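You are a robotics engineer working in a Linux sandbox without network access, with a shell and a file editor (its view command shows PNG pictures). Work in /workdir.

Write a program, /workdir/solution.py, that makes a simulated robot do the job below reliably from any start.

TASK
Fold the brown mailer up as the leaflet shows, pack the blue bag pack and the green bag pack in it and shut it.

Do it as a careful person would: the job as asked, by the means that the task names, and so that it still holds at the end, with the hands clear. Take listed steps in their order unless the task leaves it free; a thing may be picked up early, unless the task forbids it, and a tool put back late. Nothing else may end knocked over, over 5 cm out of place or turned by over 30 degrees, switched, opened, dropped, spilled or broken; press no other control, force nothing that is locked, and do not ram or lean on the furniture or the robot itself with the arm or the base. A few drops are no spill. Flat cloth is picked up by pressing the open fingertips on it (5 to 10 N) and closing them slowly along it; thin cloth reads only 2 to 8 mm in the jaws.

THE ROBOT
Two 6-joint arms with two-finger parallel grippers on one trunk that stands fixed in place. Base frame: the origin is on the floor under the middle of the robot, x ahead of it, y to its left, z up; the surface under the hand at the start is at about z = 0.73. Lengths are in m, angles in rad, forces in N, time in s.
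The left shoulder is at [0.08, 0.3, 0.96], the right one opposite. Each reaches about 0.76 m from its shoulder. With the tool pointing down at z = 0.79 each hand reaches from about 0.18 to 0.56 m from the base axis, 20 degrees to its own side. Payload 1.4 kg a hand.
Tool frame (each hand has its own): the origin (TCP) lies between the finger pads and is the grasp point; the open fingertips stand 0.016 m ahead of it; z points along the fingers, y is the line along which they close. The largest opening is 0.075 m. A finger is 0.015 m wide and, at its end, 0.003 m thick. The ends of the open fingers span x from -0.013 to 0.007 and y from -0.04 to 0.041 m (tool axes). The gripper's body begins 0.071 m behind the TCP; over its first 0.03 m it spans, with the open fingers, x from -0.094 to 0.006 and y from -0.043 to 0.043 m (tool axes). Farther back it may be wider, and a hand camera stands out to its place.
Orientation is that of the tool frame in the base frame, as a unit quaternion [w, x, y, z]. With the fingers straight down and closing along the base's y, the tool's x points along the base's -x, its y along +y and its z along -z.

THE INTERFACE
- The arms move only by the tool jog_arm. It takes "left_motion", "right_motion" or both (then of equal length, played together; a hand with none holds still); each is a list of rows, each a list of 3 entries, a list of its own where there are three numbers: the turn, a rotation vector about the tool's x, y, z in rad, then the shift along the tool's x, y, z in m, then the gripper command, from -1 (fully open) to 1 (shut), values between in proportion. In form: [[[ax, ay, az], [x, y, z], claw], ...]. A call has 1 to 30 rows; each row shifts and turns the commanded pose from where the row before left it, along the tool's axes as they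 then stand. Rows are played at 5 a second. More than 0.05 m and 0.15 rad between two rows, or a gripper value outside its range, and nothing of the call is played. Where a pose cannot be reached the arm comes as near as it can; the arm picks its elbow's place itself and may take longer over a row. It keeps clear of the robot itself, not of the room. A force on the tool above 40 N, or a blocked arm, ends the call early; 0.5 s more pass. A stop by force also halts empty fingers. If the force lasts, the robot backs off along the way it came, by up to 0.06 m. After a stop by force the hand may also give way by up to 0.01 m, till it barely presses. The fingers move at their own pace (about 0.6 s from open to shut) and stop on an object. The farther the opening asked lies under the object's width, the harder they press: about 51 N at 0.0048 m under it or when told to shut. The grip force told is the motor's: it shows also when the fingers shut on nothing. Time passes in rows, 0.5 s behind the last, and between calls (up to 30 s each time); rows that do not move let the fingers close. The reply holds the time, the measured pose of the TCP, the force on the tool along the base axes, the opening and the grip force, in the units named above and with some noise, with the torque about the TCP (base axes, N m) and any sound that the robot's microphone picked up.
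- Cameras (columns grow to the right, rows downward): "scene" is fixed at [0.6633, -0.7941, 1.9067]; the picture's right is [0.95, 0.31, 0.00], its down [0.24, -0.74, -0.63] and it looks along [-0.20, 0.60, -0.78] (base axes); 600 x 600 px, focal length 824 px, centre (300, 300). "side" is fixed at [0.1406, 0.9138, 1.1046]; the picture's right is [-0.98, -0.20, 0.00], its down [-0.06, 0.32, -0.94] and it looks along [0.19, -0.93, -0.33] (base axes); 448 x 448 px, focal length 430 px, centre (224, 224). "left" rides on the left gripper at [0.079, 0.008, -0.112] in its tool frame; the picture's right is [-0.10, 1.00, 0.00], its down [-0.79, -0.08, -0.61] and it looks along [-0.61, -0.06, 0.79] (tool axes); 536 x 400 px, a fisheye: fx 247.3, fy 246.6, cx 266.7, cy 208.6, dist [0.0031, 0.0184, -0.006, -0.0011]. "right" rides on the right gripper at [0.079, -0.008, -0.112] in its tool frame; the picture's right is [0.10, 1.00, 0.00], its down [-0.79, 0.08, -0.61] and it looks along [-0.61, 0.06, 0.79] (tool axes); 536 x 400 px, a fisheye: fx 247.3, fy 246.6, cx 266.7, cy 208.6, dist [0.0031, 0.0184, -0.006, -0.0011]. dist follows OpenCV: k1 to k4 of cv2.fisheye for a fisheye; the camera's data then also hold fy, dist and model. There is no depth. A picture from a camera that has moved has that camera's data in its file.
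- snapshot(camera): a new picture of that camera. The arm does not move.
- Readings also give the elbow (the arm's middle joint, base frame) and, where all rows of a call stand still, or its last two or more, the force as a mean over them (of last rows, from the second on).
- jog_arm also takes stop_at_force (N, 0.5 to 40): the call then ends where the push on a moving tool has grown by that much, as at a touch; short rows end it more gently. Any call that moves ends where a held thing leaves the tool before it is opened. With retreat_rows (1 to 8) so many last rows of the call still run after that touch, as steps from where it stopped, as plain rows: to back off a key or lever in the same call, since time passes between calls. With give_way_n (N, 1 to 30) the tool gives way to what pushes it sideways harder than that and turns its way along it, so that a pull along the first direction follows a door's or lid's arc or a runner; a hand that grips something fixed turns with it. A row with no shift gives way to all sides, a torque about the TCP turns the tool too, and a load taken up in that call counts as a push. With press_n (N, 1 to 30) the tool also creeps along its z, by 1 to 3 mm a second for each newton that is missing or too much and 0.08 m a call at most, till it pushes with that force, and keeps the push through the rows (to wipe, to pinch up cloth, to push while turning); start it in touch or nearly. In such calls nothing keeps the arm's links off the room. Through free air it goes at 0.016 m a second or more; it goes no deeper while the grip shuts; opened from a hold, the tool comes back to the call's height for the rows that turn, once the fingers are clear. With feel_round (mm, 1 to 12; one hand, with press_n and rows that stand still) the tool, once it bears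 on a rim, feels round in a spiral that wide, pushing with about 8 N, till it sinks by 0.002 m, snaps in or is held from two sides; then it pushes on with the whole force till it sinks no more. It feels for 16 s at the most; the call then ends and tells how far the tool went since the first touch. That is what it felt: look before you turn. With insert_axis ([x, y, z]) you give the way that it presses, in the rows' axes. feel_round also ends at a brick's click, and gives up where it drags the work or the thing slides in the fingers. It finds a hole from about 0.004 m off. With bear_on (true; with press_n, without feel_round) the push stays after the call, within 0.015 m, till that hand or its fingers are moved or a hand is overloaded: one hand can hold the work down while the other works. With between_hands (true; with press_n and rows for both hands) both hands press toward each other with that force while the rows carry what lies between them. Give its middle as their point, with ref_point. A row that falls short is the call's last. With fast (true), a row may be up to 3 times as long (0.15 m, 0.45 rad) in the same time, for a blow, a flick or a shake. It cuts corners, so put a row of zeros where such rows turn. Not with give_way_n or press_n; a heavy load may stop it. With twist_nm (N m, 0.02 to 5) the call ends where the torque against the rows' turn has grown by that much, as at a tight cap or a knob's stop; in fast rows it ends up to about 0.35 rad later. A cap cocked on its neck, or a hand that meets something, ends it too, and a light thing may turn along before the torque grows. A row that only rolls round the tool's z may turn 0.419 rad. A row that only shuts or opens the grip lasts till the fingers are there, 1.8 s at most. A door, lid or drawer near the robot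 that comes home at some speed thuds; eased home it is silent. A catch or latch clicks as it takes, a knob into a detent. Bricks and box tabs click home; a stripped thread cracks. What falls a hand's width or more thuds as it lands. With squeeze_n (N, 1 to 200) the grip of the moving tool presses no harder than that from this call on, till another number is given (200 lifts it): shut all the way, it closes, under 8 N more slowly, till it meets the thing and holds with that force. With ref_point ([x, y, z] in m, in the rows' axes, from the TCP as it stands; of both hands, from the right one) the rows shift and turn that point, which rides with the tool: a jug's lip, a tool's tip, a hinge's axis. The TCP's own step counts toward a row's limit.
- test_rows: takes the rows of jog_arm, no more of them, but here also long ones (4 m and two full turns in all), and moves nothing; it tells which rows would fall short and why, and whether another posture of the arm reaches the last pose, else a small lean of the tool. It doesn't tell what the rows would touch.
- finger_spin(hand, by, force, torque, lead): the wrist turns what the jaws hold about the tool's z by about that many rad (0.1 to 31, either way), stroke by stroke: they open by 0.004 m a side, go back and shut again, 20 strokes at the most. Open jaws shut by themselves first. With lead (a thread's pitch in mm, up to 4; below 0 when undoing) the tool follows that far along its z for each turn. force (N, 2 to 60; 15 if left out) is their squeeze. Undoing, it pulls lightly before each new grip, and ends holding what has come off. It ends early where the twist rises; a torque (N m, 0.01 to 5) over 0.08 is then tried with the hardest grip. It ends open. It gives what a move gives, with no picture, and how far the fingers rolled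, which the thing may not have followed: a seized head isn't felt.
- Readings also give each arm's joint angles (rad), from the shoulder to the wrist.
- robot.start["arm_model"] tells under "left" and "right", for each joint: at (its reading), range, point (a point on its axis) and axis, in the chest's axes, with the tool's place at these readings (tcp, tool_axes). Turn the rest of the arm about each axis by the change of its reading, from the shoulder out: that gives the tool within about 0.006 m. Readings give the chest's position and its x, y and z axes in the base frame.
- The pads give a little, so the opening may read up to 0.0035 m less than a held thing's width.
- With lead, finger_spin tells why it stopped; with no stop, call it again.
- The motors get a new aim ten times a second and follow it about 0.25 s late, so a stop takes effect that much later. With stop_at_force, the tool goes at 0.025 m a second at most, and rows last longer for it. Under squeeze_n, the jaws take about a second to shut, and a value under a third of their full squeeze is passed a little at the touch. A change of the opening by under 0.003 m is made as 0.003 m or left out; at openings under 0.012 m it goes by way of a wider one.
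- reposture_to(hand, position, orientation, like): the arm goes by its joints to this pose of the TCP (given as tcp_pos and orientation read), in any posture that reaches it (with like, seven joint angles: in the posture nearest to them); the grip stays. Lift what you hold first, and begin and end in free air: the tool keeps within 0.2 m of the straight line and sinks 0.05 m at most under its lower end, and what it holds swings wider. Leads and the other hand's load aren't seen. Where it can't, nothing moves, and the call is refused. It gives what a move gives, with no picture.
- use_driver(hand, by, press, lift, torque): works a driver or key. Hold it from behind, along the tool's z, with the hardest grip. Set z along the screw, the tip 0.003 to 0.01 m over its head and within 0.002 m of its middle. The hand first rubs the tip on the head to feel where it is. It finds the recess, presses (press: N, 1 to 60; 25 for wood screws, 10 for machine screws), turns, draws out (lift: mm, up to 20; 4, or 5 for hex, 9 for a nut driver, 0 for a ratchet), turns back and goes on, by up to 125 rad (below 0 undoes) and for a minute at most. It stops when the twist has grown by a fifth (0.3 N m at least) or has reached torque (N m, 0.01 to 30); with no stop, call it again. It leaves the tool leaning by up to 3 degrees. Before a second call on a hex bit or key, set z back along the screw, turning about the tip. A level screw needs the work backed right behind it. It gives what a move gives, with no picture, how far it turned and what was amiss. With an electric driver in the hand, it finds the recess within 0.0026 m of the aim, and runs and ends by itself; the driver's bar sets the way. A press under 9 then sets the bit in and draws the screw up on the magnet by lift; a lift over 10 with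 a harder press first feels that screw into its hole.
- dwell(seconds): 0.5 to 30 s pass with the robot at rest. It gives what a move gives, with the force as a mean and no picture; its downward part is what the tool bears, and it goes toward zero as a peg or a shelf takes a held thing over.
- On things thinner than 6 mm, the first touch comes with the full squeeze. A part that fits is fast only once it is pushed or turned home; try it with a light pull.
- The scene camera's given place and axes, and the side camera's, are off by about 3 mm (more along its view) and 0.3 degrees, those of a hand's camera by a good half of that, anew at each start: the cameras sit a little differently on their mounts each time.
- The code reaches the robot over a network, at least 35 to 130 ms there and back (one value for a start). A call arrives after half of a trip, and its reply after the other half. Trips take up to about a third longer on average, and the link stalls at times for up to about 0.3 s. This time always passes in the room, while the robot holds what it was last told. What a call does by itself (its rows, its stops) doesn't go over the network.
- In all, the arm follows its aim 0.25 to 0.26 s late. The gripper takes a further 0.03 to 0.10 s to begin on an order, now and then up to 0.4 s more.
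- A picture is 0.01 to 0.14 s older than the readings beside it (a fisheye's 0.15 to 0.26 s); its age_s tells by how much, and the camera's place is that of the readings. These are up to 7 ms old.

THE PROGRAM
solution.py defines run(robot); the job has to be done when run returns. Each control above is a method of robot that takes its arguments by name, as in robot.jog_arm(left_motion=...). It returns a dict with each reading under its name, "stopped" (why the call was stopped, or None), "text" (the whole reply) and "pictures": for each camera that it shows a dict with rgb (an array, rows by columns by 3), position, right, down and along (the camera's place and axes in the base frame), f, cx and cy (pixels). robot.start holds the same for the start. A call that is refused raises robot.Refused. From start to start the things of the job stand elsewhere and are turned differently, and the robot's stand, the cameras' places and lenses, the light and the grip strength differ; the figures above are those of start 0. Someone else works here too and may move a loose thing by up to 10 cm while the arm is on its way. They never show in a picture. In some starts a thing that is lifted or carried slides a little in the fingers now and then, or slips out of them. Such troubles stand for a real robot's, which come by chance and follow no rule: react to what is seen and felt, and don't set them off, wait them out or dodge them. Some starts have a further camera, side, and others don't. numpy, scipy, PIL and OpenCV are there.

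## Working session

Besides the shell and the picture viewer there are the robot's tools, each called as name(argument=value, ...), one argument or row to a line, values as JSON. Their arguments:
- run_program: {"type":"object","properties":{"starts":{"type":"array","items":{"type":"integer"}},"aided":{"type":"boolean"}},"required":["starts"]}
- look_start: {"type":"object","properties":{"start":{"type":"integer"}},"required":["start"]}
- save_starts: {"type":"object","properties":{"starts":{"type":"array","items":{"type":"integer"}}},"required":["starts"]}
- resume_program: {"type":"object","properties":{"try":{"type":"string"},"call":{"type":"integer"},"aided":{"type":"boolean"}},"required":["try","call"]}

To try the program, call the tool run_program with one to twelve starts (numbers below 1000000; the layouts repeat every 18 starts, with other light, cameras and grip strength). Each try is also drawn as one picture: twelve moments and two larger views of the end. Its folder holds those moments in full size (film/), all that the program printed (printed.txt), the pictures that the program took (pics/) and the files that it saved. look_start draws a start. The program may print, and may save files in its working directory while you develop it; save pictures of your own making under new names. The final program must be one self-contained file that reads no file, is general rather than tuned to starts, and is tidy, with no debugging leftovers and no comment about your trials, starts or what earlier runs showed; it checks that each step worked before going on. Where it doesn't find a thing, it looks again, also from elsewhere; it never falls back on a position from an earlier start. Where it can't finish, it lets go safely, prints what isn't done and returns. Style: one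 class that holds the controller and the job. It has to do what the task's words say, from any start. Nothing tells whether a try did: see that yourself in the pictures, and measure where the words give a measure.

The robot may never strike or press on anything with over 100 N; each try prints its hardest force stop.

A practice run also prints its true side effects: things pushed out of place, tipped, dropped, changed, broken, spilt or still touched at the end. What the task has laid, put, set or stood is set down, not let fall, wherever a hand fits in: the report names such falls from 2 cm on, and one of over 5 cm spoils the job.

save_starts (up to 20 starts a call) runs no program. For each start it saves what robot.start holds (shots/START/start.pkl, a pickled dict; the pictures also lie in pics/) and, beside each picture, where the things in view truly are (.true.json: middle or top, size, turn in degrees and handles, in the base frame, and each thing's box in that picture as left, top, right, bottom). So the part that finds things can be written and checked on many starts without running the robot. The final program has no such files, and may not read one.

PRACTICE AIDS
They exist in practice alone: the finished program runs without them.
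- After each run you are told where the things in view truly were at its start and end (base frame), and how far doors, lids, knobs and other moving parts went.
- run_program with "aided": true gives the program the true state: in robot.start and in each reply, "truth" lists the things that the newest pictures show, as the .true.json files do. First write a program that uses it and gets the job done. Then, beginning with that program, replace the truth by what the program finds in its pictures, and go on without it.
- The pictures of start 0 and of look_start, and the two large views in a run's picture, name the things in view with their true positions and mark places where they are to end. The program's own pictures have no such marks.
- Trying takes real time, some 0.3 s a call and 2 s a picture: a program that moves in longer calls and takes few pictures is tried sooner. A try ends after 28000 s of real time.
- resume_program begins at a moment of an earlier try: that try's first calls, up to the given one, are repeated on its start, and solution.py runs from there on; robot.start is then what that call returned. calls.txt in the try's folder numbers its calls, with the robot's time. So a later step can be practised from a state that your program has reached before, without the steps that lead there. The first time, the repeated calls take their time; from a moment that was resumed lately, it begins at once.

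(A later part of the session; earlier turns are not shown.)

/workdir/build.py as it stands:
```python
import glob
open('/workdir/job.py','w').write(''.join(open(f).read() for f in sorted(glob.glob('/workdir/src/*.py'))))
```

```bash
cd /workdir && cat src/7_lid.py src/9_tail.py dev.py; nproc; df -h /workdir | tail -1
```

```text
    # ------------------------------------------------------------- packing and lid

    def stow_pack(self, name, level):
        """Lay a pack lengthwise in the middle of the mailer, on `level` packs that are in it already."""
        hand = LEFT if self.packs[name][1] > 0 else RIGHT
        top, turn = 20 + 17 * level, (0, 0, -20)

        def inside(x, y, z, width=None, **more):
            return self.leg((x, y, z), (-90, 0, turn[2]), width, **more)

        def locate():
            self.go({hand: inside(-10, 0, 90, 61)}, rest=4)
            place, score = self.search_pack(name, self.picture(NAME[hand]), self.place + [0, 0, 90], top)
            self.report('inside', name, place, score)
            offset = self.frame()[0].T @ [*(place - self.place)[:2], top]
            return offset if score > 0.55 and (np.abs(offset[:2]) < (35, 45)).all() else None

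        self.turn_box(hand, 40, 50)
        self.mirror, offset = hand, None
        if self.attempt:
            self.go({hand: dict(inside(-40, 200, 130), swing=True)})
            offset = locate()
            self.go({hand: inside(-40, 200, 130)})
        if offset is None:
            point, turn = self.grip_pack(name, hand, self.find_pack(name, hand) if self.attempt else self.packs[name])
            self.go({hand: [self.spot(point + [0, 0, 20], turn), inside(150, 230, 40), inside(-8, 210, 80), inside(-8, 0, 80)]})
            self.trace('above', hand)
            if self.read_width(hand) < 45:
                raise Trouble(f'the {name} pack has slipped from the jaws')
            self.go({hand: [inside(-4, 0, 45, pace=10), inside(-4, 0, top - 11, pace=8)]}, rest=2)
            self.go({hand: [inside(-4, 0, top - 11, 61, rows=4), inside(-4, 0, 50, pace=8)]}, squeeze_n=200)
        for _ in range(4):
            offset = locate()
            if offset is None:
                break
            if abs(offset[1]) < 7:
                self.go({hand: inside(-40, 200, 130)})
                self.look()
                return
            x, y = np.clip(offset[:2], (-15, -20), (15, 20))
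            self.go({hand: [inside(x, y, 70, 0), inside(x, y, top, pace=8), inside(x, y, top, push=(0, 0, -3), rows=3),
                            inside(x, y - offset[1], top, push=(0, -1.5 * np.sign(offset[1]), -3), pace=4),
                            inside(x, y - offset[1], top, rows=3), inside(x, y - offset[1], 70, pace=10)]})
        raise Trouble(f'the {name} pack is not seen in the middle of the mailer')

    def panel_point(self, name, point, **folds):
        R, t = panel_poses({**self.angle, **folds})[name]
        return R @ point + t

    def fold_wing(self, hand):
        """Sweep a wing forward with one finger, then squeeze it toward the lid with the other behind."""
        def finger(y, ahead, width, force=(0, 0), **more):
            point = self.panel_point('lid', (165, y, ahead))
            return self.leg(point, (88, 0, 50), width, fingertip(1, width), push=(*force, 0), **more)

        def sweep(angle, force=0, clear=3, radius=40, **more):
            c, s = np.cos(angle * DEG), np.sin(angle * DEG)
            ahead = radius * s - clear * c
            width = np.clip(ahead + np.interp(angle, (100, 135), (25, 6)), 14, 70) if angle > 90 else 65
            return finger(82 + radius * c + clear * s, ahead, width, (-force * c, -force * s), **more)

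        self.hold_box(-hand)
        self.go({hand: [dict(finger(190, -25, 65), swing=True), finger(122, -25, 65)]})
        self.go({hand: [sweep(angle, np.interp(angle, (0, 30, 120, 150), (0, 2.5, 2.5, 0)), pace=12) for angle in range(0, 166, 15)] +
                       [finger(45, 5, 0, rows=4)]}, rest=2)
        self.snap(NAME[hand])
        self.trace('flat', hand)
        self.wait(20)
        self.go({hand: [sweep(angle, rows=3) for angle in (160, 150, 135, 120, 105, 90)] +
                       [finger(125, 40, 65, pace=10), finger(170, 40, 65)]})

    def face_lid(self):
        """Stand the mailer with its front toward the right hand."""
        self.turn_box(LEFT, -50, 100)
        self.mirror = LEFT

    def crease_tuck(self):
        """Grip the tuck flap from above and bend it forward, leaning on the lid to keep the mailer down."""
        def jaws(fold, radius=32, width=0, press=0, lid=0, **more):
            point = self.panel_point('tuck', (217.4 + radius, 10 + radius * np.tan(28 * DEG), 0), lid=lid, tuck=fold)
            turn = (-90, fold + lid + self.angle['back'] - 90, -28)
            return self.leg(point, turn, width, push=(0, 0, -press), at=(20, 15, 0), **more)

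        self.face_lid()
        lid, tuck = self.angle['lid'], self.angle['tuck']
        self.go({RIGHT: [dict(jaws(tuck, 100, 50, lid=lid), swing=True), jaws(tuck, 65, 50, lid=lid),
                         jaws(tuck, 32, 36, lid=lid, pace=8), jaws(tuck, lid=lid, rows=5)]})
        self.check_grip(RIGHT, 'tuck flap')
        self.go({RIGHT: [jaws(fold, press=8, lid=-fold / 10) for fold in range(5, 96, 10) if fold > tuck]})
        self.snap('scene')
        self.trace('tuck bent', RIGHT)
        self.wait(12)
        self.go({RIGHT: [jaws(80, press=4, lid=-5), jaws(65, press=2), jaws(52), jaws(52, width=30, rows=4), jaws(52, 85, 30)]})

    def tuck_lid(self):
        """Bring the lid down by its tuck flap and push the flap inside, against the other hand."""
        def finger(lid, tuck, force=(0, 0), roll=20, height=0, **more):
            point = self.panel_point('tuck', (217.4 + 36, 0, -2.5), lid=lid, tuck=tuck) + [0, 0, height]
            return self.leg(point, (-90, roll, -35), 50, fingertip(-1, 50), push=(force[0], 0, -force[1]), **more)

        def stop(gap, force=0, height=42, **more):
            return self.leg((58 + gap, 0, height), (-90, -66, -10), 0, push=(-force, 0, 0), **more)

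        self.mirror = LEFT
        level, most = ((46, 6.5), (42, 7.5), (50, 6), (44, 8.5), (39, 7))[self.attempt]
        lid, tuck = self.angle['lid'], self.angle['tuck']
        self.go({RIGHT: [dict(finger(lid, tuck, roll=lid / 3, height=35), swing=True), finger(lid, tuck, roll=lid / 3, pace=8)]})
        self.go({RIGHT: [finger(a, tuck + np.clip((a - lid) / 2, 0, 15), (0, 1.5), roll=a / 3, pace=10)
                         for a in np.linspace(lid, level, 7)[1:]]})
        self.go({LEFT: [dict(stop(60, height=120), swing=True), stop(20), stop(0, pace=6)]})
        self.snap('right')
        self.trace('lowered', RIGHT, LEFT)
        for bend, force in ((80, (2.5, 1.5)), (92, (4, 1.5)), (104, (most - 1.5, 1.5)), (114, (most, 1))):
            self.go({RIGHT: finger(level, bend, force, rows=3), LEFT: stop(0, force[0] - 2, rows=3)})
        self.snap('right')
        self.trace('pushed', RIGHT, LEFT)
        for lid in (55, 62, 69):
            self.go({RIGHT: finger(lid, 114, (most, 2.5), rows=3)})
        self.snap('right')
        self.trace('down', RIGHT, LEFT)
        self.go({RIGHT: [finger(69, 108, (0, 1), rows=4), finger(69, 90, height=15, rows=3), finger(69, 90, height=75)],
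                 LEFT: [stop(0, rows=3), stop(20, rows=3), stop(60, height=120)]})

    def press_lid(self):
        """Press the lid home and keep it there till its crease has set."""
        def press(lid, force, height=0, **more):
            point = self.panel_point('lid', (195, 0, -2.5), lid=lid) + [0, 0, height]
            return self.leg(point, (-90, 10, -30), 0, push=(0, 0, -force), **more)

        lid = self.angle['lid']
        self.go({RIGHT: [dict(press(lid, 0, 50), swing=True), press(lid, 0, pace=8), press(max(lid, 80), 4, pace=6),
                         press(92, 8 + 2 * self.attempt, pace=6)]})
        self.wait(20)
        self.trace('pressed', RIGHT)
        self.go({RIGHT: [press(90, 0, rows=4), press(90, 0, 60)]})

    # --------------------------------------------------------------------- the job

    def persist(self, step, *arguments):
        """Do a step; where it goes wrong, let go, look again and repeat it."""
        for self.attempt in range(ATTEMPTS):
            try:
                return step(*arguments)
            except Trouble as trouble:
                print(f'Setback: {trouble}.')
                self.withdraw()
                if self.attempt == ATTEMPTS - 1:
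                    raise
                if self.depth:
                    self.look()

    def fold(self, expected, least, step, *arguments):
        """Repeat a step till the first of the panels that it folds is seen at `least` degrees or more."""
        name = next(iter(expected))
        for self.attempt in range(ATTEMPTS):
            try:
                step(*arguments)
                self.angle.update(expected)
            except Trouble as trouble:
                print(f'Setback: {trouble}.')
                self.withdraw()
            self.look(*expected)
            if self.angle[name] >= least:
                self.mark(step.__name__ + ''.join(map(str, arguments)))
                return
        raise Trouble(f'the panel {name} does not stay folded')

    def lay_out(self):
        self.persist(self.survey)
        self.persist(self.move_pack_aside, 'blue', LEFT)
        self.persist(self.move_pack_aside, 'green', RIGHT)
        self.persist(self.align_blank)
        self.persist(self.calibrate_arms, SURVEY_TURNS)
        self.mark('ready')

    def raise_walls(self):
        self.fold({'front': 48}, 25, self.start_front_wall)
        self.fold({'back': 40}, 25, self.start_back_wall)
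        self.loose = ('back',)
        self.persist(self.stand_front_wall)
        self.fold({'back': 82}, 68, self.stand_back_wall)

    def fold_ears(self):
        for hand in (LEFT, RIGHT):
            self.fold({('front ear', hand): 88}, 50, self.fold_ear, hand, -1)
            self.fold({('back ear', hand): 88}, 50, self.fold_ear, hand, 1)

    def roll_sides(self):
        for hand in (RIGHT, LEFT):
            self.fold({('outer', hand): 90, ('top', hand): 80, ('inner', hand): 99}, 80, self.roll_side, hand)
        self.angle.update(front=90, back=89)
        self.loose = ('lid',)

    def pack(self):
        self.persist(self.stow_pack, 'blue', 0)
        self.mark('blue')
        self.persist(self.stow_pack, 'green', 1)
        self.mark('green')

    def fold_flaps(self):
        for hand in (LEFT, RIGHT):
            self.fold({('wing', hand): 103}, 88, self.fold_wing, hand)
        self.fold({'tuck': 54}, 35, self.crease_tuck)

    def shut(self):
        self.fold({'lid': 74, 'tuck': 100}, 64, self.tuck_lid)
        self.fold({'lid': 91, 'tuck': 89}, 85, self.press_lid)

    def work(self):
        stages = [('lay the work out', self.lay_out), ('raise the front and back walls', self.raise_walls),
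                  ('fold the ears in', self.fold_ears), ('roll the side walls over', self.roll_sides),
                  ('put the packs in', self.pack), ('fold the wings and the tuck flap', self.fold_flaps),
                  ('shut the lid', self.shut)]
        for index, (_, stage) in enumerate(stages):
            try:
                stage()
            except Trouble as trouble:
                self.withdraw()
                print(f'Stopped, because {trouble}. Not done: ' + '; '.join(text for text, _ in stages[index:]) + '.')
                return
        print('The mailer is folded, packed and shut.')


def run(robot):
    MailerJob(robot).work()
"""dev harness: truth, marks, logs"""
import numpy as np,pickle,re
from job import *
np.set_printoptions(precision=1,suppress=True,linewidth=200)
def key(n):
    w=n.split()[2:]
    s={'left':1,'right':-1}.get(w[0])
    if s: return ({'front ear':'front ear','back ear':'back ear','outer wall':'outer','wall top':'top','inner wall':'inner','lid wing':'wing'}[' '.join(w[1:])],s)
    return w[0]
def short(k): return k if isinstance(k,str) else 'LR'[k[1]<0]+''.join(w[0] for w in k[0].split())
class Spy:
    def __init__(s,robot,job): s.r=robot;s.j=job;s.start=robot.start;s.Refused=robot.Refused
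    def __getattr__(s,name):
        def f(**k):
            r=getattr(s.r,name)(**k);j=s.j
            j.n+=1;j.note(r)
            e=dict(kind=name,n=j.n,r={a:b for a,b in r.items() if a not in('pictures','truth')},truth=dict(j.truth),target=dict(j.target),error=dict(j.error),place=j.place.copy(),angle=dict(j.angle),st={a:(dict(b) if isinstance(b,dict) else b) for a,b in j.__dict__.items() if a not in('robot','log','reading','sounds')})
            if name=='snapshot': e.update(c=k['camera'],cam=r['pictures'][k['camera']],r={a:b for a,b in j.reading.items() if a not in('pictures','truth')},kind='snap')
            j.log.append(e)
            if r.get('stopped') or any('out of reach' in a for a in r): j.say(f"STOP {j.n} {r['stopped']} {[(a,r[a]) for a in r if 'out of reach' in a]}")
            for a in r:
                if 'sound' in a or 'hear' in a: j.say(f'SOUND {j.n} {r[a]}')
            return r
        return f
class Dev(MailerJob):
    DRY=False
    def __init__(s,robot,resume=None):
        s.n=0;s.truth={};s.log=[]
        if resume:
            if isinstance(resume[1],int):
                e=[e for e in pickle.load(open(f'/workdir/runs/{resume[0]}/log.pkl','rb'))['log'] if e['n']==resume[1]][0];st=dict(e['st'],reading=e['r'],sounds=[])
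            else: st=pickle.load(open(f'/workdir/runs/{resume[0]}/state_{resume[1]}.pkl','rb'))
            if 'cmd' in st:
                robot.start['arm_model']=st['model'];MailerJob.__init__(s,robot)
                for h,n in NAME.items():
                    s.command[h]=st['cmd'][n];s.width[h]=(1-st['grip'][n])*37.5;s.error[h]=st['par'][n];s.target[h]=st['qc'][n];s.aim[h]=st['aim'][n];s.heading[h]=st['dir'][n];s.sightings[h]=st['obs'][n]
                s.n=st['n'];s.truth=st['truth']
            else: s.__dict__.update(st)
            if not s.DRY and 'left_tcp_pos' in robot.start: s.reading=robot.start
        else: MailerJob.__init__(s,robot)
        s.robot=Spy(robot,s);s.note(robot.start)
    def note(s,r):
        t=r.get('truth')
        if t:
            for x in (t['things'] if isinstance(t,dict) else t): s.truth[x['name']]=dict(x,n=s.n)
    def tplace(s):
        m=s.truth['brown mailer'];return np.array([m['centre'][0]*1000,m['centre'][1]*1000,wrap(m['yaw']+90)])
    def tangles(s): return {key(n):t['now'] for n,t in s.truth.items() if 'now' in t}
    def cheat(s,*cams):
        for c in cams: s.robot.snapshot(camera=c)
        s.place=s.tplace();s.angle.update(s.tangles())
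    def trace(s,tag,*hands):
        o=f'[{s.n}] {tag}'
        for h in hands: o+=f" {NAME[h][0]}{s.frame()[0].T@(s.where(h)[0]-[*s.place[:2],0])} F{s.frame()[0].T@s.reading[NAME[h]+'_wrist_force']} w{s.read_width(h):.1f}"
        if 'brown mailer' in s.truth:
            m=s.truth['brown mailer'];o+=f" | {s.tplace().round().astype(int)} z{m['centre'][2]*1000-731.5:.0f} t{m['tilt']} "+' '.join(f"{short(key(n))}={t['now']:.0f}"+('' if t['n']==s.n else '?') for n,t in sorted(s.truth.items()) if 'now' in t and abs(t['now'])>1.9 and not re.search(s.HIDE,n))
        s.say(o,tag)
    def view(s,*a,**k): pass
    def withdraw(s):
        import sys
        s.say(f'[{s.n}] WITHDRAW {sys.exc_info()[1]}');MailerJob.withdraw(s)
    QUIET=();HIDE='xx'
    def report(s,tag,*a):
        if tag=='look':
            pl,an,sh,c,un=a;o=f'[{s.n}] look {pl} {sh:.2f} {c} '
            T=s.tangles() if 'brown mailer' in s.truth else None
            if T is not None: o+=f"err {(pl-s.tplace()+180)%360-180} t{s.truth['brown mailer']['tilt']} "
            o+=' '.join(f'{short(k)}={v:.0f}'+(f"({T.get(k,0):.0f})" if T is not None else '') for k,v in an.items() if k in un+s.loose or T is not None and abs(T.get(k,0)-v)>10)
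            return s.say(o,tag)
        o=f'[{s.n}] {tag} '+' '.join(f'{x:.2f}' if isinstance(x,(float,np.floating)) else str(x) for x in a)
        if tag=='blank' and 'brown mailer' in s.truth: o+=f' err {(a[0]-s.tplace()+180)%360-180}'
        if tag in('pack','near','laid','inside') and a[0]+' bag pack' in s.truth:
            t=s.truth[a[0]+' bag pack'];o+=f" err {(a[1]-[t['centre'][0]*1000,t['centre'][1]*1000,t['yaw']]+90)%180-90}"
        s.say(o,tag)
    def say(s,o,tag=''):
        open('full.txt','a').write(o+'\n')
        if not(s.QUIET is True or tag in s.QUIET): print(o)
    def snap(s,*cams):
        for c in cams: s.robot.snapshot(camera=c)
    def mark(s,name):
        st={k:v for k,v in s.__dict__.items() if k not in('robot','log')};st['reading']={k:v for k,v in s.reading.items() if k!='pictures'}
        pickle.dump(st,open(f'state_{name}.pkl','wb'));s.say(f"MARK {name} {s.n} t={s.reading.get('time_s')}",'mark')
    def save(s): pickle.dump(dict(log=s.log,links=s.links,truth=s.truth),open('log.pkl','wb'))
    def out_of_reach(s,routes):
        for h,st in routes.items():
            for i,x in enumerate(st):
                if s.slack(h,x[0])<-.05: (print if s.DRY else s.say)(f'REACH {s.n} {NAME[h]} {i} {len(st)} {np.array2string(x[0],precision=2)}');break
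        if not s.DRY: raise Trouble('reach')
def main(f,resume=None):
    def run(robot):
        d=Dev(robot,resume)
        try: f(d)
        except Trouble as e: print('TROUBLE',e);d.trace('end',1,-1)
        finally: d.save()
    return run
2
/dev/vda        252G  2.7G   79G   4% /
```

```bash
cd /workdir && python build.py && python -c "import job"
```

```text
(no output)
```

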